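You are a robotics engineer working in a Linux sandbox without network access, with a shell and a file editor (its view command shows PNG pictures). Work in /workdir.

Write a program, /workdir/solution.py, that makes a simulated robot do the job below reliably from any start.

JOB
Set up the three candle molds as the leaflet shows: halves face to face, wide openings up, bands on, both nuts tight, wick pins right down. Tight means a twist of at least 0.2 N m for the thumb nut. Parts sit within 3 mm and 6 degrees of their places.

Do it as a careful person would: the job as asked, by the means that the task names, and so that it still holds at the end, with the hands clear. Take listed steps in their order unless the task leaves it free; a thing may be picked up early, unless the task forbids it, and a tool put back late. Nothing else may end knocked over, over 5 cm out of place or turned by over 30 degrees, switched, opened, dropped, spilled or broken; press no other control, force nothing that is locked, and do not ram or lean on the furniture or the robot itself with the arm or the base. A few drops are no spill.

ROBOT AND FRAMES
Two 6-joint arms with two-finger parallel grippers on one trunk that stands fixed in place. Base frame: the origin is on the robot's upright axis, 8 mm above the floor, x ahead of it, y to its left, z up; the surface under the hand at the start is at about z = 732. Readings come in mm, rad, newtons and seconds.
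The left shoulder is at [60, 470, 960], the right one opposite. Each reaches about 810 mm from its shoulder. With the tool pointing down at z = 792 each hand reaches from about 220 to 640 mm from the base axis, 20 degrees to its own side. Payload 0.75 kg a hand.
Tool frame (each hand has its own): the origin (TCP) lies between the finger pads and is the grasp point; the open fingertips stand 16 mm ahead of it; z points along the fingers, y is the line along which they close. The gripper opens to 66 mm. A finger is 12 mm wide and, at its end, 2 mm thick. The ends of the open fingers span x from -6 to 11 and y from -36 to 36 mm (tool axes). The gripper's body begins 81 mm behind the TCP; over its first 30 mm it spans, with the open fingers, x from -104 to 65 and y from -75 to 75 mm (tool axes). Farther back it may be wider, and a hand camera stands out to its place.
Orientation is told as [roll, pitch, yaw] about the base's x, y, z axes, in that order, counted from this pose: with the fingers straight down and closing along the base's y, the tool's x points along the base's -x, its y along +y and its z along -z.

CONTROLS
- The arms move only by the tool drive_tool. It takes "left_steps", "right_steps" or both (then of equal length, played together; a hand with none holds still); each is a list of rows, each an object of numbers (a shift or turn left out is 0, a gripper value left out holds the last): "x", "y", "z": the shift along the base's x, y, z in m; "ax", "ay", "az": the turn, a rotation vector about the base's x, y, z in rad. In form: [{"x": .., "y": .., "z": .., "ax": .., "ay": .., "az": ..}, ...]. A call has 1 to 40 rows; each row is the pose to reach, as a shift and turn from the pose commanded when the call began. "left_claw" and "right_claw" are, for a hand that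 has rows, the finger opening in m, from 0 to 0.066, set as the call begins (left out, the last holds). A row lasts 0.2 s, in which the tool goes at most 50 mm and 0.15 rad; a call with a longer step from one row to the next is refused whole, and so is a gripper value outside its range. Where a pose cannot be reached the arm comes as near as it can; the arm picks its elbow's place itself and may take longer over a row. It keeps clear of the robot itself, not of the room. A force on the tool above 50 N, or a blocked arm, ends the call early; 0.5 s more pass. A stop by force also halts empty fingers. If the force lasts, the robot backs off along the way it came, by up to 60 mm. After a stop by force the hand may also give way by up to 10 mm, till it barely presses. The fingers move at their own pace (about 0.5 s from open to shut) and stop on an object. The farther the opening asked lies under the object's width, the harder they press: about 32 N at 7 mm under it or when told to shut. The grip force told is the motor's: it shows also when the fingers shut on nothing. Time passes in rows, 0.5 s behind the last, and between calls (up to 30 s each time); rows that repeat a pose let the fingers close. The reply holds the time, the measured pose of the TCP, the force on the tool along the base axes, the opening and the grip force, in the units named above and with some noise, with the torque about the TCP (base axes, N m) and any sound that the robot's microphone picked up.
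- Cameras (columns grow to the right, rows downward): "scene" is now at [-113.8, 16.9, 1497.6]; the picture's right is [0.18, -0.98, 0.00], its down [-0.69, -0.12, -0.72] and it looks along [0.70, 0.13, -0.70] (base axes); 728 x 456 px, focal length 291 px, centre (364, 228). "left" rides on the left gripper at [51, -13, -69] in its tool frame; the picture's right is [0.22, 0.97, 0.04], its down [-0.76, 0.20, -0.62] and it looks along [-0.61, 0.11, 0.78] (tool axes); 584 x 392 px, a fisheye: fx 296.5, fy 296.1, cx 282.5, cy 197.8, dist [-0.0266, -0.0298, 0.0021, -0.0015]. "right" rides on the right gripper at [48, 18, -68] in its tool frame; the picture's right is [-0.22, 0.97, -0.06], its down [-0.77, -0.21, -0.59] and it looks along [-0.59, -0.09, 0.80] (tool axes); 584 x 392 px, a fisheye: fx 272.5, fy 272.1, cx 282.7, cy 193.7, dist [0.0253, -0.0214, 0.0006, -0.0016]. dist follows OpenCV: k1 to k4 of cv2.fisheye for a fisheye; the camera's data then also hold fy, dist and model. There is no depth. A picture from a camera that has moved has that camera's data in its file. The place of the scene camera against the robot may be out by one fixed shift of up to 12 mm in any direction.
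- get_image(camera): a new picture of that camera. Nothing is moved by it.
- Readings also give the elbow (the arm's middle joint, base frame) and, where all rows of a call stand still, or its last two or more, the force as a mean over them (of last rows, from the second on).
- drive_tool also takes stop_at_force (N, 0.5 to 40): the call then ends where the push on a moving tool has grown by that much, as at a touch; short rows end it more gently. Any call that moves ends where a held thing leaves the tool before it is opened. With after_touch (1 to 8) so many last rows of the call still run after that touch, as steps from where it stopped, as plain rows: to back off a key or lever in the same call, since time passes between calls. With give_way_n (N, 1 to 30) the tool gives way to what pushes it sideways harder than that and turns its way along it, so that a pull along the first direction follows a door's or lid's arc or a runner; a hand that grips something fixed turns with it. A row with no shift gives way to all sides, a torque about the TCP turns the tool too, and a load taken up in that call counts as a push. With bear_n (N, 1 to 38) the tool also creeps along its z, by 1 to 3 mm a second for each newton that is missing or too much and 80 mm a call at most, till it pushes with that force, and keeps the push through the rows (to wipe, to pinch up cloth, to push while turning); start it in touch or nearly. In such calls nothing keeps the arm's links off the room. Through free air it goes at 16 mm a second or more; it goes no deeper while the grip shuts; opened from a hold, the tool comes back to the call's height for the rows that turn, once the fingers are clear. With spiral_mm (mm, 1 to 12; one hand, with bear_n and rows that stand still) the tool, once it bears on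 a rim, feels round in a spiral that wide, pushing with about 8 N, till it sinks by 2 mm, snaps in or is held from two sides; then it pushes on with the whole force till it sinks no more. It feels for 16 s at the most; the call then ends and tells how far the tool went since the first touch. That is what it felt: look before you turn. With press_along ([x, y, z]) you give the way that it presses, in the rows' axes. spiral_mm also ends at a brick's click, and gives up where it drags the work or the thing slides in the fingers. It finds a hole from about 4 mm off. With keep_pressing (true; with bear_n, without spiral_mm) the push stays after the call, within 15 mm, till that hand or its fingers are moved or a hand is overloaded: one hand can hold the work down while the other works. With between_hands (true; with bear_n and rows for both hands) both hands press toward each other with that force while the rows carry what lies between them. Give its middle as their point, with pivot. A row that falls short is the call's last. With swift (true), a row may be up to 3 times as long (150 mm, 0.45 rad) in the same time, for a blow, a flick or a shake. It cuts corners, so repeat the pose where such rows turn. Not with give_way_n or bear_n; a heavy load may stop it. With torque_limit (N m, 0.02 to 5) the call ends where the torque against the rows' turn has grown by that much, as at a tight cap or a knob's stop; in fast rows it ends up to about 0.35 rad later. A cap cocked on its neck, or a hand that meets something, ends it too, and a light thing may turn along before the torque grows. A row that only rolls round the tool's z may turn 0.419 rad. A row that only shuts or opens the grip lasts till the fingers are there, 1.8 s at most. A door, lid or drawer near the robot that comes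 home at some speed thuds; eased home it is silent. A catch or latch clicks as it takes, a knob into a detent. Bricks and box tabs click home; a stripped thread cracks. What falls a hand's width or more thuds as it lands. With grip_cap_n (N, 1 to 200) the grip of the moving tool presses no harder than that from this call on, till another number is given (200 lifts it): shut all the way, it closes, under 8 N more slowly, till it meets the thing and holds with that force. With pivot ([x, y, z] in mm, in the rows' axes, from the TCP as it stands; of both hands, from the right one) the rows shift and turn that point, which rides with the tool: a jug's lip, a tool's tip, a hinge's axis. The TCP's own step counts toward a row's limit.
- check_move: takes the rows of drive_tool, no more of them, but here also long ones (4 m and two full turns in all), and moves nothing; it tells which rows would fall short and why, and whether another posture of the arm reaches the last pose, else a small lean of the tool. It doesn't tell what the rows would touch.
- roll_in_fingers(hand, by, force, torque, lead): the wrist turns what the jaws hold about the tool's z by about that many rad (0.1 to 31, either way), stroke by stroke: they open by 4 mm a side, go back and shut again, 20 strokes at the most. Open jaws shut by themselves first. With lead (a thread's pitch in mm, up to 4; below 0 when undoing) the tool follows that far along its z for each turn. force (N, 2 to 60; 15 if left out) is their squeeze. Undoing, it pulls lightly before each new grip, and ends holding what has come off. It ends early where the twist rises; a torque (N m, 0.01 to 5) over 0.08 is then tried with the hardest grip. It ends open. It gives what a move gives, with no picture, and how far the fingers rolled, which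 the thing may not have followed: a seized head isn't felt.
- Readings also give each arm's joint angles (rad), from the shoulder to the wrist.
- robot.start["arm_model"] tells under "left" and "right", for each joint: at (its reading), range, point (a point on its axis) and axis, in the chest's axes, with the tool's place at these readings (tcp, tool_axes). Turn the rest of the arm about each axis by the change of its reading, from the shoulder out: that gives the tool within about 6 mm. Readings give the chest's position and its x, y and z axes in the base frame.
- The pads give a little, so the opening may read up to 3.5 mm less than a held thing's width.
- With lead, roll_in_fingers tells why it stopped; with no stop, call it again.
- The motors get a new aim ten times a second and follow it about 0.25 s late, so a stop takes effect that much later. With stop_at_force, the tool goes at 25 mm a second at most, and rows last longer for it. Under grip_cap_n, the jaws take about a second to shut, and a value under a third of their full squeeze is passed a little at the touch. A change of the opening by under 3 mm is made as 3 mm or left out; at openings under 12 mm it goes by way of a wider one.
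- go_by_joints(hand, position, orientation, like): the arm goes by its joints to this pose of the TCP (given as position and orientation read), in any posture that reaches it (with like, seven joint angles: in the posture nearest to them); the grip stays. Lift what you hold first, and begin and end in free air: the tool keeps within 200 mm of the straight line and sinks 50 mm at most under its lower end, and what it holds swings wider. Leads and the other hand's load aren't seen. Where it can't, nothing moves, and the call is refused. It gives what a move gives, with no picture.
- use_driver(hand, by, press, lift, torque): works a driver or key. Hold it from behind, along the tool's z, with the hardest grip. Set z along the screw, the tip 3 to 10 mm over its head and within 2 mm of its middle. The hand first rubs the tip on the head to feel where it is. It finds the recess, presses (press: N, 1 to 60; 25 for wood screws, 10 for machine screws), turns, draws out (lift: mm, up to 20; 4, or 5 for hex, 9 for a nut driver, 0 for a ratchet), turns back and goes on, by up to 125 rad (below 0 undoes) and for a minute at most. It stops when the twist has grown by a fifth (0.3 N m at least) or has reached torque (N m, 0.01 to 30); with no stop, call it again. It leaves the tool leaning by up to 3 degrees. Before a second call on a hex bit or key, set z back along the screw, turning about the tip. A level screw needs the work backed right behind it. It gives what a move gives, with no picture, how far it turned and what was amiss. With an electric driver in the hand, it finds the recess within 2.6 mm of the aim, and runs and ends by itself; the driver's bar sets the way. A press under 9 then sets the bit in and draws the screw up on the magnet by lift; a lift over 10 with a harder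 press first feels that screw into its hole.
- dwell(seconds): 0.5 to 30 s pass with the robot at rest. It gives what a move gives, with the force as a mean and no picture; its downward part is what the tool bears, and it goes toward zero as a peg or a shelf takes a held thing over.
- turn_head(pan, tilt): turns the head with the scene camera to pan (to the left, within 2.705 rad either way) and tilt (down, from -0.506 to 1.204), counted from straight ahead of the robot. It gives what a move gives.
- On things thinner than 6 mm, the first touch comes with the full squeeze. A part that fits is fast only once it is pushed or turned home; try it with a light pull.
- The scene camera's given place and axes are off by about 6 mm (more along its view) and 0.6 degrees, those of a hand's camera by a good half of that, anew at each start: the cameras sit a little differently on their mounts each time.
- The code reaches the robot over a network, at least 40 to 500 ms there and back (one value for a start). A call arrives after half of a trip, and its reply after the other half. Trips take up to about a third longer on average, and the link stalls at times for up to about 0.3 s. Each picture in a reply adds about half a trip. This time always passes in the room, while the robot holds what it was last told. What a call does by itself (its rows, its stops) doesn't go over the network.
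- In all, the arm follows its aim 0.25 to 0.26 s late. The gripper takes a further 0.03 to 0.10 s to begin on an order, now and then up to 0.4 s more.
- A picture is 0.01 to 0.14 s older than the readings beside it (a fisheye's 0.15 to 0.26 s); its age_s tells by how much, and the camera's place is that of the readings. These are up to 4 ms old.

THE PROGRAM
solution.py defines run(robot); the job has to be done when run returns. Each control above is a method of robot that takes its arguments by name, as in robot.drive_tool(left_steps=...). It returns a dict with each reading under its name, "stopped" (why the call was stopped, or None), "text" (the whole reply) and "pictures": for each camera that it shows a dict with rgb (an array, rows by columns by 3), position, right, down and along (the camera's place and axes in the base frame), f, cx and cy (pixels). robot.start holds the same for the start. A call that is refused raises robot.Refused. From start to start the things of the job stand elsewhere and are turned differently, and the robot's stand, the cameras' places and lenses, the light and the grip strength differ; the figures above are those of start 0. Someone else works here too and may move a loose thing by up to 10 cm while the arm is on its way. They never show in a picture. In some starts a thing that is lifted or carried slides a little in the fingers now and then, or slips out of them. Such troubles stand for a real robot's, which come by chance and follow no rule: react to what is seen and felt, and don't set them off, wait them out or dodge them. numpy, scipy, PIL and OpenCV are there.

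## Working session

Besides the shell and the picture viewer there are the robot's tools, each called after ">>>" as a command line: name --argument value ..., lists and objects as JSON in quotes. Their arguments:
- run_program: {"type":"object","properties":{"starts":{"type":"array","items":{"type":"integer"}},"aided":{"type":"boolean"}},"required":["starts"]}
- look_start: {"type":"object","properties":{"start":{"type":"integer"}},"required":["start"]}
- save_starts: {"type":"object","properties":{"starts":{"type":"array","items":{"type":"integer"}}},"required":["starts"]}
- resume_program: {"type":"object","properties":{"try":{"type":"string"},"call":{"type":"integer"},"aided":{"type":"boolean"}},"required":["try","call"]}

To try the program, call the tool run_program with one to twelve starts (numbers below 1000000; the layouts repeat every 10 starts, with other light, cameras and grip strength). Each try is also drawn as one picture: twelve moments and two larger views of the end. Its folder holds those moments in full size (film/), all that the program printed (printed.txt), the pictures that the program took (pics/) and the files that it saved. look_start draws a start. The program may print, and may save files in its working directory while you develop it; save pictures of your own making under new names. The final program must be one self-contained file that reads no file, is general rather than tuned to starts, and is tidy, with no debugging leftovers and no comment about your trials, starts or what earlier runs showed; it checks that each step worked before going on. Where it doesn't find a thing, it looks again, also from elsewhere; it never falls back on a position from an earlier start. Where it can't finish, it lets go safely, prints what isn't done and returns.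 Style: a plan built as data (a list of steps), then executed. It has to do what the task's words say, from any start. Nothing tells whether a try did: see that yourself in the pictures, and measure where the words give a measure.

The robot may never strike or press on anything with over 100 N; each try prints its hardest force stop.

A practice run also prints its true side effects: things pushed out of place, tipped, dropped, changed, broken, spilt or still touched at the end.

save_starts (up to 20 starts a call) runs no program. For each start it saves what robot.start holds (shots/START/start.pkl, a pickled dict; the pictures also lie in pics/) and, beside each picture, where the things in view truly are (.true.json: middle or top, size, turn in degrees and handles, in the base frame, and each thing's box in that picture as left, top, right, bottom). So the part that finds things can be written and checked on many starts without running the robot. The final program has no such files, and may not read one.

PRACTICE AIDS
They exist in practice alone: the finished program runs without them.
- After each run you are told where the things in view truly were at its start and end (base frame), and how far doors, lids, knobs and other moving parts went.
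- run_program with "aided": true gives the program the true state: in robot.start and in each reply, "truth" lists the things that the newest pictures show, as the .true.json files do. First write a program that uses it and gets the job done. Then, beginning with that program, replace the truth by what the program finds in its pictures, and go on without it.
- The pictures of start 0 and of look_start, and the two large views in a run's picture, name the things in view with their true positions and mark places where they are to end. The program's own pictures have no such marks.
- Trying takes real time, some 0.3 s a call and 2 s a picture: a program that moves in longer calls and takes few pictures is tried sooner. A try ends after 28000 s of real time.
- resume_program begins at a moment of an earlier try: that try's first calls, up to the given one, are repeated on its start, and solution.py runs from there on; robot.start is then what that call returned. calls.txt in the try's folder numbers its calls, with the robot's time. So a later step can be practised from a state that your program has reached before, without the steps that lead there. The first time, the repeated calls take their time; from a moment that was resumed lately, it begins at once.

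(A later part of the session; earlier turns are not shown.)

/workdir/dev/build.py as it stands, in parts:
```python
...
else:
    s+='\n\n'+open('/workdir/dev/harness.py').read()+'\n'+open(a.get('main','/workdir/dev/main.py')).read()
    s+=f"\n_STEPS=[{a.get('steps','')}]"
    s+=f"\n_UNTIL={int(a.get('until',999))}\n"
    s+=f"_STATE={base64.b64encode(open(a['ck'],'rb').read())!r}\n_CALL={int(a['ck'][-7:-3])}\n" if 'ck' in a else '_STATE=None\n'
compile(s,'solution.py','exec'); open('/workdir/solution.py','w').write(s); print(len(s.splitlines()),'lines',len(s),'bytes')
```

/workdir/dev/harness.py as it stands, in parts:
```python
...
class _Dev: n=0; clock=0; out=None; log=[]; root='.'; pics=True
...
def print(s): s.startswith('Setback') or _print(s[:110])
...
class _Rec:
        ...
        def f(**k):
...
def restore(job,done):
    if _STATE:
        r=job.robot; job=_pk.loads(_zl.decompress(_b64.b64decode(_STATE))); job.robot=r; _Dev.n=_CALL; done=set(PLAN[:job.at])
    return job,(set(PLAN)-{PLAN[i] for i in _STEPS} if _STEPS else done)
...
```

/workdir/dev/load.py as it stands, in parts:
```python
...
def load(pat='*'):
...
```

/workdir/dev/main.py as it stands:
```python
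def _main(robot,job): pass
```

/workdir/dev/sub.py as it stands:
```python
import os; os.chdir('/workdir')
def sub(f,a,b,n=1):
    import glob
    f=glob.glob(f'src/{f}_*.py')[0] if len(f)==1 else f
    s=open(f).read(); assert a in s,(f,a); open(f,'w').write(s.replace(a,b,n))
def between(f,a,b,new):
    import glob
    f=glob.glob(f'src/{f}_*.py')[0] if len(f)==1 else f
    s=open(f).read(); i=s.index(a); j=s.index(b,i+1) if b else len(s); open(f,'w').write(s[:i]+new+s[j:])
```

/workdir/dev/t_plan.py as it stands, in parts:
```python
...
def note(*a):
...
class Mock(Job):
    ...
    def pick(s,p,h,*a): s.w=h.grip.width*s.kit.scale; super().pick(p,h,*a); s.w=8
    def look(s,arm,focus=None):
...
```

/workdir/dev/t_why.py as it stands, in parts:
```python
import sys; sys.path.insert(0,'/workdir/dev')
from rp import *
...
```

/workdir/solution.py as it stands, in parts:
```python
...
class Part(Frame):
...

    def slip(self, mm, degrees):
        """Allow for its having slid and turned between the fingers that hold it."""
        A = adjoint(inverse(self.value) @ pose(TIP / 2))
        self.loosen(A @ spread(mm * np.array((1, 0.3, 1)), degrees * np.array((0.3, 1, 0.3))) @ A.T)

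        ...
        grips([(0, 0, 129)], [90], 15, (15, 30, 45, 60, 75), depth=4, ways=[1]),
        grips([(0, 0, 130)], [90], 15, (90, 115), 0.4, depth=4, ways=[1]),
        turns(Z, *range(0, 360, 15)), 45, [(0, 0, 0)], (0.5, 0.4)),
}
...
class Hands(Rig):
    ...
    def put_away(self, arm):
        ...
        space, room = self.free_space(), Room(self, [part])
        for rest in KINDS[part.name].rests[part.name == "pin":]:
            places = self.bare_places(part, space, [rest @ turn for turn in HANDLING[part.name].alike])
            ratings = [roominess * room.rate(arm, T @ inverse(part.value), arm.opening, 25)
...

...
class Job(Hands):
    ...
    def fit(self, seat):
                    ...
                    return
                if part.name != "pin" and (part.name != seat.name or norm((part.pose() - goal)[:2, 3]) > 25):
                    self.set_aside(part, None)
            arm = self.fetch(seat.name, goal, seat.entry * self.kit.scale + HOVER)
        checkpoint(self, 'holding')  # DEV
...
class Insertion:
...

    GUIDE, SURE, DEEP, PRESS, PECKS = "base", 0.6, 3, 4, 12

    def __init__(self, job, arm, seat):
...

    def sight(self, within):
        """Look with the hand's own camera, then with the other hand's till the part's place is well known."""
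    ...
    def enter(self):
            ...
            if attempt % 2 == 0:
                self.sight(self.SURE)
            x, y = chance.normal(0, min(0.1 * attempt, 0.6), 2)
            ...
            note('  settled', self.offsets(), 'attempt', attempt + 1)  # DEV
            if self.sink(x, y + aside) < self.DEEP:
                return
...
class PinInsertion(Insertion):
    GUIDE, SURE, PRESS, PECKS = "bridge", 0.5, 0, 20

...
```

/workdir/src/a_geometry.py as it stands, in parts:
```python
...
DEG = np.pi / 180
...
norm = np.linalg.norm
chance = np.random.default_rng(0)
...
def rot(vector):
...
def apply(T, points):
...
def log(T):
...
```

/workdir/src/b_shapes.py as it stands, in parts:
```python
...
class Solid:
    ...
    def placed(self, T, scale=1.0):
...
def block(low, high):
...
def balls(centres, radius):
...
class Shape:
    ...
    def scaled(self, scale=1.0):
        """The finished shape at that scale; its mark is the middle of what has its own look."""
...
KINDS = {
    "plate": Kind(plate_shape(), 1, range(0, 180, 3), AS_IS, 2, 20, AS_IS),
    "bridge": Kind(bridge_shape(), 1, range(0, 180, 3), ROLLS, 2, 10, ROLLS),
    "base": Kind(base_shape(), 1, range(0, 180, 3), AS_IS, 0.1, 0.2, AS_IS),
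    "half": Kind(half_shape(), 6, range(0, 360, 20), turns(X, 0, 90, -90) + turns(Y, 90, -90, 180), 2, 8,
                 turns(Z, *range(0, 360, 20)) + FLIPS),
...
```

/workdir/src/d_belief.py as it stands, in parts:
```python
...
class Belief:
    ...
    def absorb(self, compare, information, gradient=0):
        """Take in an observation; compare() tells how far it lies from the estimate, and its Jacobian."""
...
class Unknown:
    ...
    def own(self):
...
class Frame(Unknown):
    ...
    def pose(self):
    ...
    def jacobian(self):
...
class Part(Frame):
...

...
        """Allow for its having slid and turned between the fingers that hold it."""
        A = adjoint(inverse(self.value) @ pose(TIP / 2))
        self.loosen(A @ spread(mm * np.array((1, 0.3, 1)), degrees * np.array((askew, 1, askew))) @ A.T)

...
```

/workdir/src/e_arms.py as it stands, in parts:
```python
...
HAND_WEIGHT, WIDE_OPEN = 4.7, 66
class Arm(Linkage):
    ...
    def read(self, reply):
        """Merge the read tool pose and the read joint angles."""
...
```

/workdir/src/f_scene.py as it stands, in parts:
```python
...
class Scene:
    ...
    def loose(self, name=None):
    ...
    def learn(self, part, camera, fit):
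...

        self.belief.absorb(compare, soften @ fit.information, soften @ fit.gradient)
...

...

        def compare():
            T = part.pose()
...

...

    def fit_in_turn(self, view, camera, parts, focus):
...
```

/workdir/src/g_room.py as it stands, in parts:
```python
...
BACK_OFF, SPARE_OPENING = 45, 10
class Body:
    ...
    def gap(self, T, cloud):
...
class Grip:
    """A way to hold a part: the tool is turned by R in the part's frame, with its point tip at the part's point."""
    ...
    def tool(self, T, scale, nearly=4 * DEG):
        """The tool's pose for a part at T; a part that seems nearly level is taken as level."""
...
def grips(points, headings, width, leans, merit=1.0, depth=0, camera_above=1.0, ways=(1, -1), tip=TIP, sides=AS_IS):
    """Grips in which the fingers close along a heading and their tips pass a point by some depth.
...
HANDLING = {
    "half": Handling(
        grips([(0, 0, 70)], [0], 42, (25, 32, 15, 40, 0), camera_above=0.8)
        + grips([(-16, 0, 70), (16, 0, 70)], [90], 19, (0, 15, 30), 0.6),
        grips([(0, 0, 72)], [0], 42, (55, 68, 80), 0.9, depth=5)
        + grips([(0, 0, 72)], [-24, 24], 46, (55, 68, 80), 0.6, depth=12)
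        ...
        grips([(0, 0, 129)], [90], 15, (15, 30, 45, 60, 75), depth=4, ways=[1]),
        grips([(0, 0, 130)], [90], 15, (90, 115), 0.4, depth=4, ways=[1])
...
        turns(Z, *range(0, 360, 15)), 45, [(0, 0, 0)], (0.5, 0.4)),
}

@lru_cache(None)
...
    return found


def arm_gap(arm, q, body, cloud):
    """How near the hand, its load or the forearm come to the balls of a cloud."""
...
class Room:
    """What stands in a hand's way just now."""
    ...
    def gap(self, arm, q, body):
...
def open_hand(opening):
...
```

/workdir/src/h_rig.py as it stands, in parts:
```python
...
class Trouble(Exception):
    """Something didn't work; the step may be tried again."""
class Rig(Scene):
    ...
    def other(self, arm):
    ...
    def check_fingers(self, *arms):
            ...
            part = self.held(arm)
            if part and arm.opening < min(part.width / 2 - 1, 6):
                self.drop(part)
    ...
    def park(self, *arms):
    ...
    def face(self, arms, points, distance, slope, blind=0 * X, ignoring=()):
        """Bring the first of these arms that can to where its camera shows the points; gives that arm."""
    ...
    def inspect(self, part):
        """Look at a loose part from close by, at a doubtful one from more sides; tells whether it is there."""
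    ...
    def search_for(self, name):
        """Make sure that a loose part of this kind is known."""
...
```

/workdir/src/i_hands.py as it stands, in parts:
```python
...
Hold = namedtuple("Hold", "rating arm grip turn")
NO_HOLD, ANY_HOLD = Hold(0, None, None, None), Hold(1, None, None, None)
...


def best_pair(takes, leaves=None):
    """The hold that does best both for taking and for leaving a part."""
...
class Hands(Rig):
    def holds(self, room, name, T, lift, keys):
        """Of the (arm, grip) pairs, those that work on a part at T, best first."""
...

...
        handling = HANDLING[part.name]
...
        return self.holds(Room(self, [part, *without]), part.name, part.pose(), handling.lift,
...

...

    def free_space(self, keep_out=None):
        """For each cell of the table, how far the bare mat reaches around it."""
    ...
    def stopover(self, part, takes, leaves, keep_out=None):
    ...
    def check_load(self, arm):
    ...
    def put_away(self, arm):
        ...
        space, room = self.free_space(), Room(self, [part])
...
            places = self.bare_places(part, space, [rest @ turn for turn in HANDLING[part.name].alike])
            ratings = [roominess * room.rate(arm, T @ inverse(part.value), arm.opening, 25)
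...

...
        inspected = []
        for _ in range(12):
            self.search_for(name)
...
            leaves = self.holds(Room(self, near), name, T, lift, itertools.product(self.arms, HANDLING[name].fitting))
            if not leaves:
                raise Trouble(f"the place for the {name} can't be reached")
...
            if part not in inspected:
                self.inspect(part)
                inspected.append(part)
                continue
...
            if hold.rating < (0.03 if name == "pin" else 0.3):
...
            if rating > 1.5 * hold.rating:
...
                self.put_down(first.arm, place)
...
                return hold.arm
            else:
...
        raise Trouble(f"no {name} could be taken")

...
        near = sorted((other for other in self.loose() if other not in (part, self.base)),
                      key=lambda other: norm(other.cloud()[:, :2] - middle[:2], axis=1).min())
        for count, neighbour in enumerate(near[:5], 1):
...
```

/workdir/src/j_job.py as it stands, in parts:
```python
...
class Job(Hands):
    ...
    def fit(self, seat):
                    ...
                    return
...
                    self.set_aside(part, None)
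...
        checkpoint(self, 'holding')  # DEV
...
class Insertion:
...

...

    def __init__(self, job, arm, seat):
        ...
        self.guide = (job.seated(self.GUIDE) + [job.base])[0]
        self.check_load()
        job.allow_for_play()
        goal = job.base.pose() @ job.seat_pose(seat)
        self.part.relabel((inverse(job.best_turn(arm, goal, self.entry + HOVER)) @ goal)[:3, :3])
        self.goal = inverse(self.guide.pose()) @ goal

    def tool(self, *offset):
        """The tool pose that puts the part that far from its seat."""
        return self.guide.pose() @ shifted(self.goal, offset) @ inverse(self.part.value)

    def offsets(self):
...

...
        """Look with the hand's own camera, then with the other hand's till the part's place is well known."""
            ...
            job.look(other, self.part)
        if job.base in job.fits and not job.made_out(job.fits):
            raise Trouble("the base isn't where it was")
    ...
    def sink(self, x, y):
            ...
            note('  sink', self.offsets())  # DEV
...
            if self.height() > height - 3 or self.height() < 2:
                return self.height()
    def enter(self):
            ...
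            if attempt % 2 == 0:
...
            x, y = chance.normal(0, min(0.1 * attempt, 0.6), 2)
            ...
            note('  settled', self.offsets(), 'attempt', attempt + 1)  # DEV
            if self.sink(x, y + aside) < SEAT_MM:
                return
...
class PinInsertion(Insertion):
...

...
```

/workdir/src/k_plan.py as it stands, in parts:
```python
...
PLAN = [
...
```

```bash
cd /workdir && rm -rf old/src_w8 && cp -r src old/src_w8 && cat > /tmp/e1.py <<'E'
import sys; sys.path.insert(0,'/workdir/dev')
from sub import sub,between
sub('g','''        grips([(0, 0, 130)], [90], 15, (90, 115), 0.4, depth=4, ways=[1]),
''','''        grips([(0, 0, 130)], [90], 15, (90, 115), 0.4, depth=4, ways=[1])
        + grips([(0, 0, 100), (0, 0, 65)], [90], 3, (90, 65, 115), 0.1, depth=4, ways=[1])
        + grips([(0, 0, 30)], [90], 3, (90, 65, 115), 0.05, depth=3, ways=[1]),
''')
sub('g','''def arm_gap(''','''@lru_cache(None)
def odd_grips(name):
    """Makeshift grips for a part that lies badly: the usual ones, swung, askew and shifted at random."""
    handling, shape, found = HANDLING[name], KINDS[name].shape.scaled(), []
    cloud = balls(shape.points, np.abs(shape.radius))
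    for usual in chance.choice(handling.fitting + handling.others, 6000 // len(handling.alike)):
        askew, shift = chance.normal(0, (8 * DEG, 0, 5 * DEG)), chance.uniform(-3, 3, 3) * (1, 0, 1)
        R = usual.R @ rot(chance.normal(0, 25 * DEG) * Y) @ rot(askew)
        grip = Grip(usual.point, R, usual.reach @ usual.R + shift * min(1, usual.width / 20), usual.width,
                    min(usual.merit, 0.2) / (1 + 5 * norm(askew)))
        if open_hand(round(min(grip.width + SPARE_OPENING, WIDE_OPEN))).gap(grip.tool(np.eye(4), 1), cloud) > 1.5:
            found.append(grip)
    return found


def arm_gap(''')
between('i','    def takes(self','    def free_space','''    def takes(self, part, without=(), odd=False):
        handling = HANDLING[part.name]
        choice = handling.fitting + handling.others + (odd_grips(part.name) if odd else [])
        return self.holds(Room(self, [part, *without]), part.name, part.pose(), handling.lift,
                          itertools.product(self.arms, choice))

    def any_takes(self, part):
        """The holds that work on a part, with makeshift ones if the usual ones do badly."""
        takes = self.takes(part)
        return takes if best_pair(takes).rating > POOR_HOLD else self.takes(part, odd=True)

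''')
sub('i','''Hold(1, None, None, None)
''','''Hold(1, None, None, None)
POOR_HOLD = 0.04
''')
sub('i','''        for rest in KINDS[part.name].rests[part.name == "pin":]:
            places''','''        for rest in KINDS[part.name].rests[part.name == "pin":] + [part.pose()[:3, :3]]:
            places''')
between('i','    def fetch(self',None,'''    def fetch(self, name, T, lift, near):
        """Pick up a part of this kind, one of the near ones if any, so that it can be left at T; gives the arm."""
        inspected = []
        for _ in range(12):
            self.search_for(name)
            near = [part for part in near if part in self.loose(name)]
            leaves = self.holds(Room(self, near), name, T, lift, itertools.product(self.arms, HANDLING[name].fitting))
            if not leaves:
                raise Trouble(f"the place for the {name} can't be reached")
            offers = {part: self.takes(part) for part in near or self.loose(name)}
            part = max(offers, key=lambda part: min(best_pair(offers[part], leaves).rating, 0.7) + 0.1 * part.trust
                       + 0.3 * best_pair(offers[part]).rating + 0.2 * (part in inspected))
            if part not in inspected:
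                self.inspect(part)
                inspected.append(part)
                continue
            takes = self.any_takes(part)
            if name == "bridge" and takes and not part.upright:
                return self.hand_over(part, takes, leaves)
            hold, (rating, first, place) = best_pair(takes, leaves), (0, None, None)
            if hold.rating < (0.03 if name == "pin" else 0.3):
                rating, first, place = self.stopover(part, takes, leaves)
                note('  direct', hold.rating, 'stopover', rating, 'take', best_pair(takes).rating)  # DEV
            rise = lift * (norm((part.pose() - T)[:2, 3]) < 25)
            if rating > 1.5 * hold.rating:
                self.pick(part, first, rise)
                self.put_down(first.arm, place)
            elif hold.rating > 0.02:
                self.pick(part, hold, rise)
                return hold.arm
            else:
                self.make_room(part, takes)
            inspected, near = [], []
        raise Trouble(f"no {name} could be taken")

    def make_room(self, part, takes):
        """Move a neighbour that keeps the hand from a part, or else shift the part itself in any way."""
        middle, hold = part.middle(), best_pair(takes)
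        near = sorted((other for other in self.loose() if other not in (part, self.base)),
                      key=lambda other: norm(other.cloud()[:, :2] - middle[:2], axis=1).min())
        for count, neighbour in enumerate(near[:5], 1):
            if best_pair(self.takes(part, near[:count])).rating > max(POOR_HOLD, 2 * hold.rating):
                return self.set_aside(neighbour, block((-150, -150, -99), (150, 150, 99)).placed(pose(middle)))
        return self.shift(part, hold)

    def shift(self, part, hold):
        if hold is NO_HOLD:
            raise Trouble(f"the {part.name} can't be reached")
        self.pick(part, hold)
        self.put_away(hold.arm)

    def set_aside(self, part, keep_out):
        if not self.inspect(part):
            return
        takes = self.any_takes(part)
        from_above = dict.fromkeys(itertools.product(self.arms, HANDLING[part.name].fitting[:2]), ANY_HOLD)
        _, hold, place = self.stopover(part, takes, from_above, keep_out)
        if hold is None:
            self.shift(part, best_pair(takes))
        else:
            self.pick(part, hold)
            self.put_down(hold.arm, place)
''')
sub('h','min(part.width / 2 - 1, 6)','min(part.width / 2 - 1, 6)')
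# strays of the needed kind are fetched first
sub('j','''                if part.name != "pin" and (part.name != seat.name or norm((part.pose() - goal)[:2, 3]) > 25):
                    self.set_aside(part, None)
            arm = self.fetch(seat.name, goal, seat.entry * self.kit.scale + HOVER)''','''                if part.name != seat.name:
                    self.set_aside(part, None)
            arm = self.fetch(seat.name, goal, seat.entry * self.kit.scale + HOVER, self.strays())''')
# swing in the fingers
sub('d','''    def slip(self, mm, degrees):''','''    def slip(self, mm, degrees, askew=0.3):''')
sub('d','degrees * np.array((0.3, 1, 0.3))','degrees * np.array((askew, 1, askew))')
between('j','''        self.check_load()
        for _ in range(2):''','        if job.base in job.fits','''        self.check_load()
        self.part.slip(0, self.SWING, 0)
        for slope, enough in ((30, self.SURE), (30, self.SURE), (55, 5 * self.SURE), (15, 5 * self.SURE)):
            doubt, blind, key = self.doubt()
            note('  doubt', doubt, blind[:2], 'at', self.offsets())  # DEV
            points = key - HOVER / 2 * Z + np.array([(0, 0, 5), (0, 0, -3)])
            if doubt < enough or not job.face([other], points, 170, slope, blind, [self.part]):
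                break
            job.look(other, self.part)
''')
sub('j','def sight(self, within):','def sight(self):')
sub('j','self.sight(self.SURE)','self.sight()')
sub('j','''    GUIDE, SURE, DEEP, PRESS, PECKS = "base", 0.6, 3, 4, 12
''','''    # SURE: how well (mm) its place has to be known; SWING: by how many degrees the hand's own camera may misjudge it;
    # STRAY: how far (mm) it may slide aside on the way down; PRESS: how far (mm) past its seat it is driven.
    GUIDE, SURE, SWING, STRAY, PRESS, PECKS = "base", 0.6, 0, 9, 4, 12
''')
sub('j','GUIDE, SURE, PRESS, PECKS = "bridge", 0.5, 0, 20','GUIDE, SURE, SWING, STRAY, PRESS, PECKS = "bridge", 0.5, 6, 5, 0, 20')
sub('j','< self.DEEP:','< SEAT_MM:')
sub('j','''            if self.height() > height - 3 or''','''            if norm(self.offsets().mean(0)[:2] - (x, y)) > self.STRAY:
                return self.entry
            if self.height() > height - 3 or''')
# parts don't sink into the table
sub('f','''        self.belief.absorb(compare, soften @ fit.information, soften @ fit.gradient)
''','''        self.belief.absorb(compare, soften @ fit.information, soften @ fit.gradient)
        if part.parent is None and part.fallen:
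            self.keep_on_table(part)

    def keep_on_table(self, part):
        """A part that seems to reach into the table rests on it."""
        corner = min(part.shape.corners, key=lambda corner: corner @ part.pose()[2, :3])

        def compare():
            T = part.pose()
            J = np.r_[T[2, :3], np.cross(corner, T[2, :3])] @ part.jacobian() - self.kit.own()[1]
            return np.array([self.kit.table - apply(T, corner)[2]]), J[None]

        if compare()[0] > 1:
            self.belief.absorb(compare, np.eye(1))
''')
E
python3 /tmp/e1.py && cat dev/t_plan.py | head -70
```

```text
"""Planner only: perfect arms and knowledge."""
import sys,time,pickle,collections,traceback; sys.path.insert(0,'dev')
from load import *; m=load(); from sol import *
from data import *; from truth import things
np.set_printoptions(precision=1,suppress=True,linewidth=220,legacy='1.25')
V='-v' in sys.argv; lines=[]
def note(*a):
    s=' '.join(f'{x:.2f}' if isinstance(x,float) else str(x) for x in a); lines.append(s)
    if V and not s.startswith(('  sink','  settled','  home','  rel','  carry','  width','  rests','  doubt')): print(s)
m.note=note; m.snapshot=m.overlay=m.checkpoint=lambda *a:0
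NUTS=[[(435,-160),(312,-270)],[(418,-108),(368,-142)],[(486,-304),(286,-240)],[(481,-257),(400,-303)],[(530,-218),(402,-32)],[(440,-184),(308,-156)],[(520,340),(462,-176)],[(500,-148),(348,-58)],[(588,-214),(494,-248)],[(392,-248),(325,-154)]]
class G:
    score=share=1; extent=500
    def good(s): return True
    def merit(s): return 1
class Mock(Job):
    rows=calls=pics=0
    def call(s,*a,**k): return {'text':'twist','stopped':None,'fingers rolled':1}
    def play(s,c,*a,**k):
        s.calls+=1; s.rows+=max(map(len,c.values()))
        for a,p in c.items(): a.reading=p[-1]-a.sag(p[-1])
    def move(s,paths,openings=None,gain=0):
        s.calls+=1; s.rows+=max(map(len,paths.values()))+1
        for a,p in paths.items(): a.reading=p[-1]
        for a,o in (openings or {}).items(): a.opening=min(o,66)
    def set_fingers(s,o,*a,**k):
        s.calls+=1; s.rows+=4
        for a,w in o.items(): a.opening=min(w,66) or s.w
    def pick(s,p,h,*a): s.w=h.grip.width*s.kit.scale; super().pick(p,h,*a); s.w=8
    def look(s,arm,focus=None):
        s.pics+=1; s.belief.cov*=0.02; return None,collections.defaultdict(G,{p:G() for p in s.parts})
    def confirm(s,p,a=None): p.value=s.seat_pose(p.seat); return super().confirm(p,a)
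    def try_turns(s,*a): return G()
    def discover(s,*a,**k): return {}
    def overview(s): s.park(*s.arms); s.pics+=1; return s.view
    def table_tones(s):
        t=super().table_tones(); t[(t[...,0]<.05)&(t[...,0]>-1)&(GRID[...,0]<600)]=0; return t
for st in [int(a) for a in sys.argv[1:] if a!='-v']:
    L=pickle.load(open(f'runs/005_start{st%10}/log.pkl','rb')); S,_=shots(f'005_start{st%10}'); sc,parts=true_parts(things(st%10))
    class R: start=L[0][2]
    j=Mock(R); j.w=8; z=[P for k,P,_ in parts if k=='base'][0][2,3]; j.kit.value[:2]=sc,z; rng=np.random.default_rng(st); lines.clear()
    parts=[p for p in parts if p[0]!='nut']+[('nut',pose((*n,z)),0) for n in NUTS[st%10]]
    if st%10==6: parts+=[('pin',shifted([P for k,P,_ in parts if k=='pin'][0],(-7,60,0)),0)]
    for k,P,_ in parts:
        if any(q.name==k and norm(q.value[:3,3]-P[:3,3])<10 for q in j.parts): continue
        p=Part(j.kit,k,P); p.trust=3; j.parts.append(p)
    if st>=10:
        for p in j.parts:
            if p.name in('half','band','nut','bridge'):
                for _ in range(50):
                    T=shifted(p.value,np.r_[rng.uniform(-70,70,2),0])@pose(R=rot(rng.uniform(-1,1)*(.3 if p.name=='bridge' else 3.2)*Z))
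                    d=cKDTree(np.vstack([q.cloud()[:,:2] for q in j.parts if q is not p])).query(p.cloud(T)[:,:2])[0].min()
                    if d>(30 if p.name!='half' else 15) and 255<T[0,3]<max(p.value[0,3],500)+1: p.value=T; break
    j.view=View([p for c,p,r in S if c=='scene'][1]); j.head=Frame(j.belief,None,j.view.given,spread(9,.6))
    j.sweep=lambda *a,**k:0; j.picture=lambda c:None; m.find_mount=lambda s,g:g
    t=time.time(); out=[]
    for i,step in enumerate(PLAN[:int(__import__("os").environ.get("N",99))]):
        note('==',step.title); n=len(lines)
        roll=int(__import__("os").environ.get("ROLL",0))
        if roll and 1<i!=12: continue
        if roll and i==12:
            b=j.loose('bridge')[0]; b.value=b.shape.resting(rot(rng.uniform(0,6)*Z)@rot(roll*DEG*X),np.r_[350,-400,z]); b.value=j.bare_places(b,j.free_space(),[rot(roll*DEG*X)])[0][1]
        if step.action in (Job.tighten,Job.touch_down,Job.run_down): continue
        try: step.action(j,*[step.seat]*bool(step.seat))
        except Trouble as e: out.append(f'FAIL[{step.title}: {e}]'); break
        out.append('+'.join(l.split('] ')[1][0].upper()+l.split('rating ')[1][:4].lstrip('0') for l in lines[n:] if l.startswith('pick'))+'!'*sum('route merit' in l for l in lines[n:]))
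    print(st,len(j.parts),f'cpu {time.time()-t:.0f} sim {j.rows*.2+j.calls*.8:.0f} pics {j.pics}',*out,flush=True)
if V and step.seat:
    def show(H): return [(h.arm.side[0],round(h.rating,2),int(angle(h.grip.R[:,2],-Z)/DEG+.5),int(heading(h.grip.R[:,2])/DEG),'ab'[int(h.grip.R[2,0]<=0)]) for h in H.values()]
    seat=step.seat; n=seat.name
```

```bash
cd /workdir && python3 - <<'E'
import sys; sys.path.insert(0,'/workdir/dev')
from sub import sub,between
sub('j','''                if part.name != seat.name:
                    self.set_aside''','''                if part.name != seat.name or len(self.strays()) > 1:
                    self.set_aside''')
s=open('dev/t_plan.py').read(); head=s[:s.index('for st in [int')]
open('dev/t_ck.py','w').write(head+'''
import zlib
Mock.table_tones=lambda s:s.tones
Mock.overview=lambda s:s.park(*s.arms)
def mock(run,n,p='c'):
    j=pickle.loads(zlib.decompress(open(f'/workdir/runs/{run}/{p}{int(n):04d}.ck','rb').read())); j.__class__=Mock; j.w=8; j.lost=[]
    for a in j.arms: a.offset.value=a.offset.value*0; a.drift.value=a.drift.value*0
    return j
if __name__=='__main__':
  for a in sys.argv[1:]:
    if a=='-v': continue
    j=mock(*a.split(':')); step=PLAN[j.at]; t=time.time(); print('#',a,step.title)
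    try: step.action(j,*[step.seat]*bool(step.seat)); print('OK',round(time.time()-t))
    except Trouble as e: print('FAIL',e,round(time.time()-t))
''')
E
python3 dev/t_ck.py -v 026_start19:346 026_start16:1185 026_start25:1105 026_start14:585 2>&1 | cut -c1-180
```

```text
# 026_start19:346 stand the right front half against it
  direct 0 stopover 0.03 take 0.05
pick half [782.2 248.8 781.9] left rating 0.05 lean 57.33 width 19.79 camera below
put down half [361.2 519.2 740.4]
pick half [360. 520. 781.] left rating 0.61 lean 32.00 width 41.56 camera below
  sits half [[ 0. -0. -0.]
 [ 0. -0. -0.]] [ 0. -0.  0.]
OK 11
# 026_start16:1185 push the right wick pin right down
  direct 0 stopover 0.03 take 0.08
pick pin [688.9 262.6 753.3] left rating 0.08 lean 28.77 width 3.02 camera above
put down pin [371.4 443.4 749.7]
pick pin [384.  512.  749.5] left rating 0.36 lean 30.00 width 15.08 camera above
  sits pin [[-0.  0.  0.]] [0. 0. 0.]
OK 25
# 026_start25:1105 push the right wick pin right down
  direct 0 stopover 0.02 take 0.06
pick pin [ 606.7 -262.2  767.5] right rating 0.06 lean 30.98 width 2.81 camera above
put down pin [ 289.4 -227.1  736.3]
pick pin [ 312.  -288.   735.8] right rating 0.31 lean 30.00 width 14.04 camera above
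  sits pin [[-0. -0.  0.]] [0. 0. 0.]
OK 22
# 026_start14:585 set the pin bridge on the plate
  sits bridge [[ 465.7  176.3 -122.6]
 [ -33.2   40.7 -104.5]] [ -34.   109.9 -112.9]
  hand over 0.86 [401.2  24.8 983.6] up [-0.8 -0.2  0.6]
pick bridge [ 384.6 -198.1  753.9] right rating 1.00 lean 35.00 width 13.91 camera below
pick bridge [390.6  22.8 990.8] left rating 0.90 lean 47.01 width 15.90 camera above
  sits bridge [[ 0.  0.  0.]
 [-0.  0. -0.]] [0. 0. 0.]
OK 4
```

```bash
cd /workdir && python3 - <<'E'
import sys; sys.path.insert(0,'/workdir/dev')
from sub import sub,between
sub('dev/build.py','''s+=f"_STATE={base64.b64encode(open(a['ck'],'rb').read())!r}\\n_CALL={int(a['ck'][-7:-3])}\\n" if 'ck' in a else '_STATE=None\\n\'''','''import pickle,os
    def clock(f): return [x[2]['clock'] for x in pickle.load(open(os.path.dirname(f)+'/log.pkl','rb')) if x[3]<=int(f[-7:-3]) and 'clock' in x[2]][-1]
    s+='_STATE='+repr([(clock(f),int(f[-7:-3]),base64.b64encode(open(f,'rb').read())) for f in a['ck'].split(',')] if 'ck' in a else None)+'\\n\'''')
sub('dev/harness.py','''r=job.robot; job=_pk.loads(_zl.decompress(_b64.b64decode(_STATE))); job.robot=r; _Dev.n=_CALL;''','''r=job.robot; _,_Dev.n,st=min(_STATE,key=lambda s:abs(s[0]-r.dwell(seconds=0.5)['clock'])); _Dev.n+=len(_STATE); job=_pk.loads(_zl.decompress(_b64.b64decode(st))); job.robot=r;''')
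E
grep "=====\|SETBACK" runs/026_start25/trace.txt | awk '$1>900 && $1<1000'; python3 dev/build.py ck=runs/026_start19/c0335.ck,runs/026_start14/c0567.ck,runs/026_start16/c0859.ck,runs/026_start25/c0975.ck 2>&1 | tail -1; ls runs/026_start25/c09*; sed -n 1,3p runs/026_start19/calls.txt; sed -n 334,337p runs/026_start19/calls.txt | cut -c1-100
```

```text
906 2313s ===== holding cpu 252
910 2320s SETBACK the pin has slipped out
919 2351s ===== 22 push the middle wick pin right down cpu 254
929 2376s ===== holding cpu 258
958 2436s ===== 23 push the right wick pin right down cpu 260
968 2468s SETBACK the pin can't be reached
975 2496s ===== 23 push the right wick pin right down cpu 268
981 2520s SETBACK the pin can't be reached
988 2548s ===== 23 push the right wick pin right down cpu 273
994 2572s SETBACK the pin can't be reached
2655 lines 2079196 bytes
runs/026_start25/c0906.ck
runs/026_start25/c0919.ck
runs/026_start25/c0929.ck
runs/026_start25/c0958.ck
runs/026_start25/c0975.ck
runs/026_start25/c0988.ck
1 1.1 s turn_head
2 4.3 s drive_tool
3 8.3 s drive_tool
334 896.1 s drive_tool
335 896.2 s get_image
336 901.1 s drive_tool
337 901.2 s get_image
```

>>> resume_program --try "026_start19" --call 335 --aided true

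```text
start 19: the program ran to its end; ended at 2294 s after 600 calls; force stops 0; side effects: none; picture: runs/027_start19/film.png
truly, at the start (base frame, mm): mold base middle [578.0, 53.0, 816.0], turned -91.0 degrees; mold half middle [791.0, 422.0, 788.0], turned -16.0 degrees; mold half middle [365.0, 325.0, 788.0], turned 56.0 degrees; mold half middle [438.0, 277.0, 788.0], turned -133.0 degrees; mold half middle [776.0, 251.0, 788.0], turned -57.0 degrees; mold half middle [669.0, 67.0, 788.0], turned 64.0 degrees; mold half middle [325.0, 171.0, 788.0], turned -139.0 degrees; mold band middle [476.0, -219.0, 758.0], turned -62.0 degrees; wick pin middle [585.0, -227.0, 819.0], turned -81.0 degrees; mold band middle [534.0, -296.0, 758.0], turned -167.0 degrees; wick pin middle [594.0, -286.0, 819.0], turned -81.0 degrees; mold band middle [533.0, -414.0, 756.0], turned 126.0 degrees; wick pin middle [603.0, -345.0, 819.0], turned -81.0 degrees; pouring plate middle [482.0, 22.0, 768.0], turned -86.0 degrees; pin bridge middle [392.0, 42.0, 763.0], turned 98.0 degrees; thumb nut middle [311.0, -101.0, 750.0], turned 0.0 degrees
truly, at the end (base frame, mm): mold base middle [261.0, 11.0, 816.0], turned -90.0 degrees; mold half middle [272.0, -72.0, 795.0], turned -90.0 degrees; mold half middle [251.0, 12.0, 795.0], turned 90.0 degrees; mold half middle [272.0, 12.0, 795.0], turned -90.0 degrees; mold half middle [251.0, -72.0, 795.0], turned 90.0 degrees; mold half middle [250.0, 96.0, 795.0], turned 90.0 degrees; mold half middle [272.0, 96.0, 795.0], turned -90.0 degrees; mold band middle [262.0, 12.0, 823.0], turned -90.0 degrees; wick pin middle [261.0, 96.0, 821.0], turned 59.0 degrees; mold band middle [261.0, -71.0, 823.0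], turned 90.0 degrees; wick pin middle [261.0, 11.0, 821.0], turned -15.0 degrees; mold band middle [262.0, 97.0, 823.0], turned 90.0 degrees; wick pin middle [261.0, -74.0, 821.0], turned 72.0 degrees; pouring plate middle [261.0, 11.0, 844.0], turned -90.0 degrees; pin bridge middle [261.0, 11.0, 861.0], turned -90.0 degrees; thumb nut middle [261.0, 145.0, 880.0], turned -175.0 degrees
The molds are set up.
```

>>> resume_program --try "026_start16" --call 859 --aided true

```text
start 16: the program ran to its end; ended at 3679 s after 294 calls; force stops 0; side effects: mould board was pushed out of place; mould pin1 was dropped, not set down; picture: runs/028_start16/film.png
truly, at the start (base frame, mm): mold base middle [579.0, 121.0, 824.0], turned -104.0 degrees; mold half middle [455.0, 452.0, 795.0], turned -137.0 degrees; mold half middle [421.0, 292.0, 795.0], turned -24.0 degrees; mold half middle [519.0, -277.0, 803.0], turned -95.0 degrees; mold half middle [418.0, 542.0, 795.0], turned 173.0 degrees; mold half middle [683.0, 166.0, 795.0], turned 31.0 degrees; mold half middle [762.0, 318.0, 795.0], turned -12.0 degrees; mold band middle [564.0, 494.0, 765.0], turned -76.0 degrees; mold band middle [583.0, 393.0, 765.0], turned -100.0 degrees; wick pin middle [635.0, 426.0, 827.0], turned -83.0 degrees; mold band middle [521.0, -382.0, 757.0], turned -110.0 degrees; wick pin middle [642.0, 366.0, 827.0], turned -83.0 degrees; pouring plate middle [451.0, 104.0, 775.0], turned 106.0 degrees; pin bridge middle [349.0, 27.0, 767.0], turned -98.0 degrees; thumb nut middle [453.0, -172.0, 757.0], turned -177.0 degrees; thumb nut middle [517.0, 337.0, 765.0], turned -20.0 degrees
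truly, at the end (base frame, mm): mold base middle [265.0, 12.0, 824.0], turned -90.0 degrees; mold half middle [277.0, 12.0, 803.0], turned -90.0 degrees; mold half middle [276.0, 99.0, 803.0], turned -90.0 degrees; mold half middle [255.0, 12.0, 803.0], turned 90.0 degrees; mold half middle [277.0, -74.0, 803.0], turned -90.0 degrees; mold half middle [254.0, 98.0, 803.0], turned 90.0 degrees; mold half middle [255.0, -74.0, 803.0], turned 90.0 degrees; mold band middle [266.0, 12.0, 831.0], turned -90.0 degrees; wick pin middle [299.0, -259.0, 755.0], turned 168.0 degrees; mold band middle [266.0, -74.0, 831.0], turned 90.0 degrees; wick pin middle [806.0, 328.0, 755.0], turned -117.0 degrees; mold band middle [266.0, 99.0, 831.0], turned -90.0 degrees; wick pin middle [681.0, 185.0, 755.0], turned -62.0 degrees; pouring plate middle [265.0, 12.0, 852.0], turned 90.0 degrees; pin bridge middle [266.0, 12.0, 869.0], turned 90.0 degrees; thumb nut middle [266.0, -123.0, 890.0], turned -130.0 degrees
Not done: push the right wick pin right down
```

```bash
cd /workdir && grep -v "  sink\|  reach miss" runs/028_start16/trace.txt | cut -c1-150 | head -170
```

```text
979 2494s ===== 23 push the right wick pin right down cpu 2
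981 2504s   look right *pin:0.25/0
981 2504s   turns pin 0.38 by 0 lead 0.51 up -0.80
981 2504s   lost pin [602.4 -260.8 774.6]
983 2508s   look right
983 2508s   found pin [631.2 160.1 742.5] 0.96 up [0.0 1.0 0.1]
983 2508s   found pin [528.7 -259.6 742.0] 0.80 up [0.0 1.0 0.1]
983 2508s   found pin [715.0 316.8 747.4] 0.78 up [0.0 1.0 -0.0]
985 2517s   look right *pin:0.54/5
985 2517s   turns pin 0.71 by 0 lead 0.76 up -0.07
988 2532s   look right pin:0.68/102 pin:0.43/89 *pin:0.58/9
988 2532s   turns pin 0.43 by 0 lead 0.57 up -0.21
988 2532s   lost pin [519.2 -262.2 811.5]
989 2537s TEXT left hand out of reach, approached as far as the arm can: row 1 (row 1: the arm is stretched; short by 17.0 mm and 0.052 rad) | heard: 
989 2537s SETBACK a move ended early: out of reach
993 2549s   look left plate:0.23/3 *base:0.39/11 bridge:0.21/12 pin:0.11/11 half:0.41/3 band:0.06/3 pin:0.32/7 pin:0.24/3
996 2565s   look right plate:0.21/23 *base:0.43/7 bridge:0.16/4 pin:0.00/0 band:0.11/1 pin:0.04/0 nut:0.05/0 half:0.15/13 half:0.14/1 band:0.00/0 pin:
999 2580s   look left *base:0.27/6 bridge:0.65/114 pin:0.04/0 nut:0.00/0 band:0.45/5 pin:0.07/6 half:0.42/6 half:0.44/14 half:0.12/9 band:0.39/9 pin:0
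1002 2599s   look right plate:0.13/1 *base:0.28/6 bridge:0.16/3 half:0.08/1 band:0.09/8 band:0.03/1 pin:0.10/1 half:0.07/0 half:0.16/3 half:0.18/7 ban
1002 2599s ===== 23 push the right wick pin right down cpu 17
1004 2606s   look left *pin:0.30/14
1004 2606s   turns pin 0.25 by 0 lead 0.33 up 0.27
1004 2606s   lost pin [707.9 216.0 754.5]
1006 2612s   look left
1006 2612s   found pin [708.5 248.2 757.9] 0.94 up [-0.0 1.0 0.2]
1006 2612s   found pin [826.8 306.2 749.6] 0.86 up [0.0 1.0 0.2]
1008 2622s   look left *pin:0.71/17 pin:0.11/17
1008 2622s   turns pin 0.70 by 0 lead 0.79 up -0.23
1010 2631s   look left *pin:0.43/6
1010 2631s   turns pin 0.71 by 0 lead 0.85 up -0.20
1013 2647s   direct 0 stopover 0.01 take 0.02
1013 2647s pick pin [697.4 264.7 738.8] left rating 0.02 lean 22.30 width 2.81 camera above
1015 2665s   look left *pin:0.45/4
1015 2665s SETBACK the pin isn't where it was
1019 2674s   look left *base:0.61/13 bridge:0.10/9 plate:0.25/19 pin:0.05/1 nut:0.04/0 band:0.16/2 band:0.07/1 pin:0.02/1 half:0.10/2 half:0.05/0 half
1022 2690s   look right plate:0.14/6 *base:0.27/3 bridge:0.14/2 half:0.07/0 band:0.04/1 band:0.05/1 pin:0.02/0 nut:0.24/0 half:0.08/2 half:0.17/0 half
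1022 2690s ===== 23 push the right wick pin right down cpu 41
1024 2697s   look left *pin:0.93/8
1024 2697s   turns pin 0.93 by 0 lead 1.07 up -0.00
1026 2705s   look left *pin:0.31/6
1026 2705s   turns pin 0.85 by 0 lead 0.96 up 0.26
1029 2724s   direct 0 stopover 0.03 take 0.09
1029 2724s pick pin [696.8 245.8 764.0] left rating 0.09 lean 46.91 width 2.81 camera above
1031 2749s   look left *pin:0.67/17
1033 2751s   look left *pin:0.68/7
1035 2753s   look left *pin:0.80/6
1040 2761s TEXT stopped in row 4 (left hand): the held thing left the tool; the commanded pose is now the measured one
1040 2761s SETBACK the pin has slipped out
1044 2773s   look right plate:0.17/3 *base:0.29/1 bridge:0.16/1 half:0.05/1 band:0.52/97 band:0.08/3 pin:0.07/4 nut:0.25/1 half:0.14/4 half:0.16/10 ha
1047 2789s   look left plate:0.23/3 *base:0.52/2 bridge:0.74/54 pin:0.07/0 nut:0.17/21 band:0.22/0 band:0.24/2 pin:0.05/4 half:0.20/3 half:0.16/0 half
1050 2804s   look right plate:0.19/4 bridge:0.21/9 half:0.35/13 band:0.37/1 pin:0.06/0 half:0.18/1 half:0.29/3 half:0.08/4 band:0.04/3
1053 2822s   look left plate:0.16/1 *base:0.23/14 bridge:0.18/14 band:0.43/32 band:0.09/1 pin:0.10/6 half:0.24/3 half:0.12/7 half:0.30/32 half:0.06/6 
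1055 2828s   look left
1055 2828s   found pin [667.4 493.7 829.5] 0.94 up [0.1 0.1 1.0]
1055 2828s   found pin [707.1 252.4 761.4] 0.93 up [-0.0 1.0 0.1]
1055 2828s   found pin [825.0 307.2 756.7] 0.88 up [0.0 1.0 0.1]
1055 2828s ===== 23 push the right wick pin right down cpu 72
1057 2837s   look left *pin:0.39/25 pin:0.18/36
1057 2837s   turns pin 0.84 by 0 lead 0.82 up 0.98
1057 2837s   lost pin [667.3 493.7 829.5]
1059 2842s   look left *pin:0.92/8
1059 2842s   turns pin 0.90 by 0 lead 1.00 up 0.10
1062 2858s   look left *pin:0.59/7
1062 2858s   turns pin 0.87 by 0 lead 1.01 up 0.26
1064 2868s   direct 0 stopover 0.01 take 0.07
1064 2868s pick pin [701.7 246.8 763.0] left rating 0.07 lean 40.46 width 2.81 camera above
1066 2895s   look left *pin:0.93/28
1068 2897s   look left *pin:0.95/12
1070 2899s   look left *pin:0.94/7
1075 2907s   width 0.00 of 2.81
1076 2909s SETBACK the pin has slipped out
1080 2921s   look right plate:0.42/42 *base:0.46/17 bridge:0.55/31 half:0.10/0 band:0.39/15 band:0.25/17 pin:0.23/11 half:0.17/7 half:0.19/1 half:0.22
1083 2937s   look left plate:0.15/7 *base:0.29/17 bridge:0.16/0 pin:0.06/0 nut:0.10/1 band:0.31/48 band:0.21/16 pin:0.09/2 nut:0.19/1 half:0.14/8 half
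1086 2953s   look right *base:0.74/8 bridge:0.40/10 nut:0.09/4
1089 2969s   look left plate:0.14/14 *base:0.19/5 bridge:0.07/4 half:0.07/2 half:0.12/3 band:0.05/1 band:0.11/9 pin:0.07/1 half:0.08/3 band:0.01/0
1091 2974s   look left
1091 2974s   found pin [697.0 226.8 759.8] 0.95 up [0.0 1.0 0.1]
1091 2974s   found pin [813.5 284.0 755.2] 0.88 up [0.0 1.0 0.2]
1091 2974s   found pin [647.4 378.2 740.8] 0.83 up [-0.0 1.0 0.1]
1091 2974s ===== 23 push the right wick pin right down cpu 108
1093 2984s   look left pin:0.27/7 pin:0.12/13 *pin:0.35/4
1093 2984s   turns pin 0.35 by 0 lead 0.44 up -0.04
1093 2984s   lost pin [647.4 378.2 740.8]
1095 2992s   look left *pin:0.90/34 pin:0.09/1
1095 2992s   turns pin 0.94 by 0 lead 0.96 up 0.04
1097 3001s   look left *pin:0.89/30
1097 3001s   turns pin 0.92 by 0 lead 1.03 up 0.23
1099 3009s   direct 0 stopover 0.01 take 0.04
1099 3009s pick pin [705.1 251.8 749.8] left rating 0.04 lean 37.02 width 2.81 camera below
1101 3032s   look left *pin:0.78/61
1101 3032s SETBACK the pin isn't where it was
1105 3043s   look left plate:0.13/2 *base:0.24/5 bridge:0.11/3 half:0.08/4 half:0.12/0 band:0.09/2 band:0.12/8 pin:0.07/0 half:0.10/1 band:0.14/13
1108 3054s   look right *base:0.52/9 bridge:0.17/41 half:0.22/0 half:0.19/4 band:0.16/0 band:0.29/0 pin:0.01/0 half:0.02/0 nut:0.07/4 band:0.36/8
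1108 3054s ===== 23 push the right wick pin right down cpu 137
1110 3062s   look left *pin:0.23/8
1110 3062s   turns pin 0.85 by 0 lead 0.97 up 0.05
1112 3069s   look left *pin:0.41/20
1112 3069s   turns pin 0.91 by 0 lead 1.03 up 0.23
1115 3083s   direct 0 stopover 0.02 take 0.08
1115 3083s pick pin [698.6 243.1 762.4] left rating 0.08 lean 41.74 width 2.81 camera above
1117 3109s   look left *pin:0.67/9
1119 3111s   look left *pin:0.64/5
1124 3119s   width 0.00 of 2.81
1125 3122s SETBACK the pin has slipped out
1129 3130s   look left plate:0.12/0 *base:0.24/2 bridge:0.12/2 half:0.07/0 half:0.07/0 band:0.09/1 pin:0.07/1 half:0.10/1 band:0.25/24
1132 3140s   look right *base:0.54/10 bridge:0.07/17 half:0.23/0 half:0.17/4 band:0.18/7 band:0.28/1 pin:0.01/0 half:0.01/0 nut:0.08/5 band:0.43/10
1134 3147s   look left
1134 3147s   found pin [654.4 478.6 827.2] 0.97 up [-0.0 0.1 1.0]
1134 3147s   found pin [675.7 233.3 753.8] 0.97 up [0.0 1.0 0.1]
1134 3147s   found pin [791.6 285.7 752.5] 0.83 up [0.0 1.0 0.1]
1134 3147s ===== 23 push the right wick pin right down cpu 168
1136 3158s   look left *pin:0.47/31 pin:0.05/16 pin:0.11/2
1136 3158s   turns pin 0.95 by 0 lead 0.93 up 0.98
1136 3158s   lost pin [654.4 478.6 827.2]
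1138 3164s   look left *pin:0.90/14 pin:0.07/2
1138 3164s   turns pin 0.91 by 0 lead 1.00 up -0.19
1140 3170s   look left *pin:0.55/49 pin:0.25/10
1140 3170s   turns pin 0.26 by 0 lead 0.36 up -0.29
1140 3170s   lost pin [659.3 247.3 795.5]
1142 3179s   look left *pin:0.56/7
1142 3179s   turns pin 0.31 by 0 lead 0.37 up -0.12
1142 3179s   lost pin [792.6 286.6 752.9]
1144 3183s   look left
1144 3183s   found pin [670.6 244.6 760.0] 0.96 up [-0.0 1.0 0.1]
1144 3183s   found pin [790.1 296.9 758.5] 0.90 up [0.0 1.0 0.1]
1146 3191s   look left *pin:0.49/2
1146 3191s   turns pin 0.88 by 0 lead 0.89 up -0.07
1148 3198s   look left *pin:0.42/11
1148 3198s   turns pin 0.31 by 0 lead 0.45 up -0.11
1148 3198s   lost pin [666.7 262.8 759.1]
1150 3207s   look left *pin:0.64/45
1150 3207s   turns pin 0.76 by 0 lead 0.85 up 0.02
1152 3214s   look left *pin:0.18/5
1152 3214s   turns pin 0.17 by 0 lead 0.32 up 0.26
1152 3214s   lost pin [792.3 298.5 780.6]
1154 3218s   look left
1154 3218s   found pin [703.2 251.5 754.3] 0.95 up [-0.0 1.0 0.1]
1154 3218s   found pin [820.5 313.3 754.8] 0.91 up [0.0 1.0 0.1]
1154 3218s   found pin [720.1 131.2 744.2] 0.68 up [-0.0 1.0 0.1]
1156 3227s   look left *pin:0.85/3 pin:0.20/5
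1156 3227s   turns pin 0.87 by 0 lead 0.96 up 0.12
1159 3243s   look left *pin:0.60/10
1159 3243s   turns pin 0.88 by 0 lead 1.03 up 0.24
1162 3258s   direct 0 stopover 0.02 take 0.08
1162 3258s pick pin [696.2 241.1 759.7] left rating 0.08 lean 43.50 width 2.81 camera above
1164 3288s   look left *pin:0.94/30
1166 3290s   look left *pin:0.94/33
1166 3290s SETBACK the pin isn't where it was
1170 3298s   look left plate:0.15/6 *base:0.21/4 bridge:0.12/3 half:0.08/1 half:0.05/0 band:0.08/4 band:0.20/23 pin:0.08/1 half:0.11/0 band:0.24/21
1173 3309s   look right *base:0.53/11 bridge:0.07/26 half:0.28/0 half:0.20/1 band:0.17/1 band:0.27/1 pin:0.01/0 half:0.01/0 nut:0.06/2 band:0.39/2
1173 3309s ===== 23 push the right wick pin right down cpu 217
1175 3320s   look left *pin:0.26/24 pin:0.49/11
1175 3320s   turns pin 0.82 by 0 lead 0.86 up -0.05
1178 3334s   look left pin:0.50/9 *pin:0.93/1
1178 3334s   turns pin 0.93 by 0 lead 1.08 up 0.02
1181 3349s   direct 0.02 stopover 0.00 take 0.04
1181 3349s pick pin [813.9 311.6 765.6] left rating 0.04 lean 45.67 width 14.04 camera above
1181 3349s   route merit 0.63 left [289.9 502.1 1041.3] [728.8 359.3 803.5] [290.8 -500.2 1042.0] 0 0 125 -0.83 27 0.19 2 22 5
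1183 3372s   look left *pin:0.91/52
1183 3372s SETBACK the pin isn't where it was
1187 3382s   look left plate:0.15/4 *base:0.29/10 bridge:0.12/1 half:0.09/2 half:0.11/1 pin:0.01/0 band:0.08/3 band:0.08/2 pin:0.07/1 half:0.12/1 band
1190 3392s   look right *base:0.54/9 bridge:0.07/34 half:0.24/0 half:0.20/0 band:0.17/0 band:0.31/4 pin:0.01/0 half:0.01/0 nut:0.07/3 band:0.44/2
1190 3392s ===== 23 push the right wick pin right down cpu 242
1192 3402s   look left *pin:0.88/40
1192 3402s   turns pin 0.88 by 0 lead 0.97 up 0.19
1194 3406s   look left *pin:0.45/18
1194 3406s   turns pin 0.88 by 0 lead 0.98 up 0.21
1197 3419s   direct 0 stopover 0 take 0
1197 3419s SETBACK the pin can't be reached
1201 3428s   look left plate:0.18/5 *base:0.27/9 bridge:0.10/1 half:0.06/2 half:0.08/1 band:0.07/2 band:0.11/6 pin:0.07/2 half:0.13/0 band:0.19/13
```

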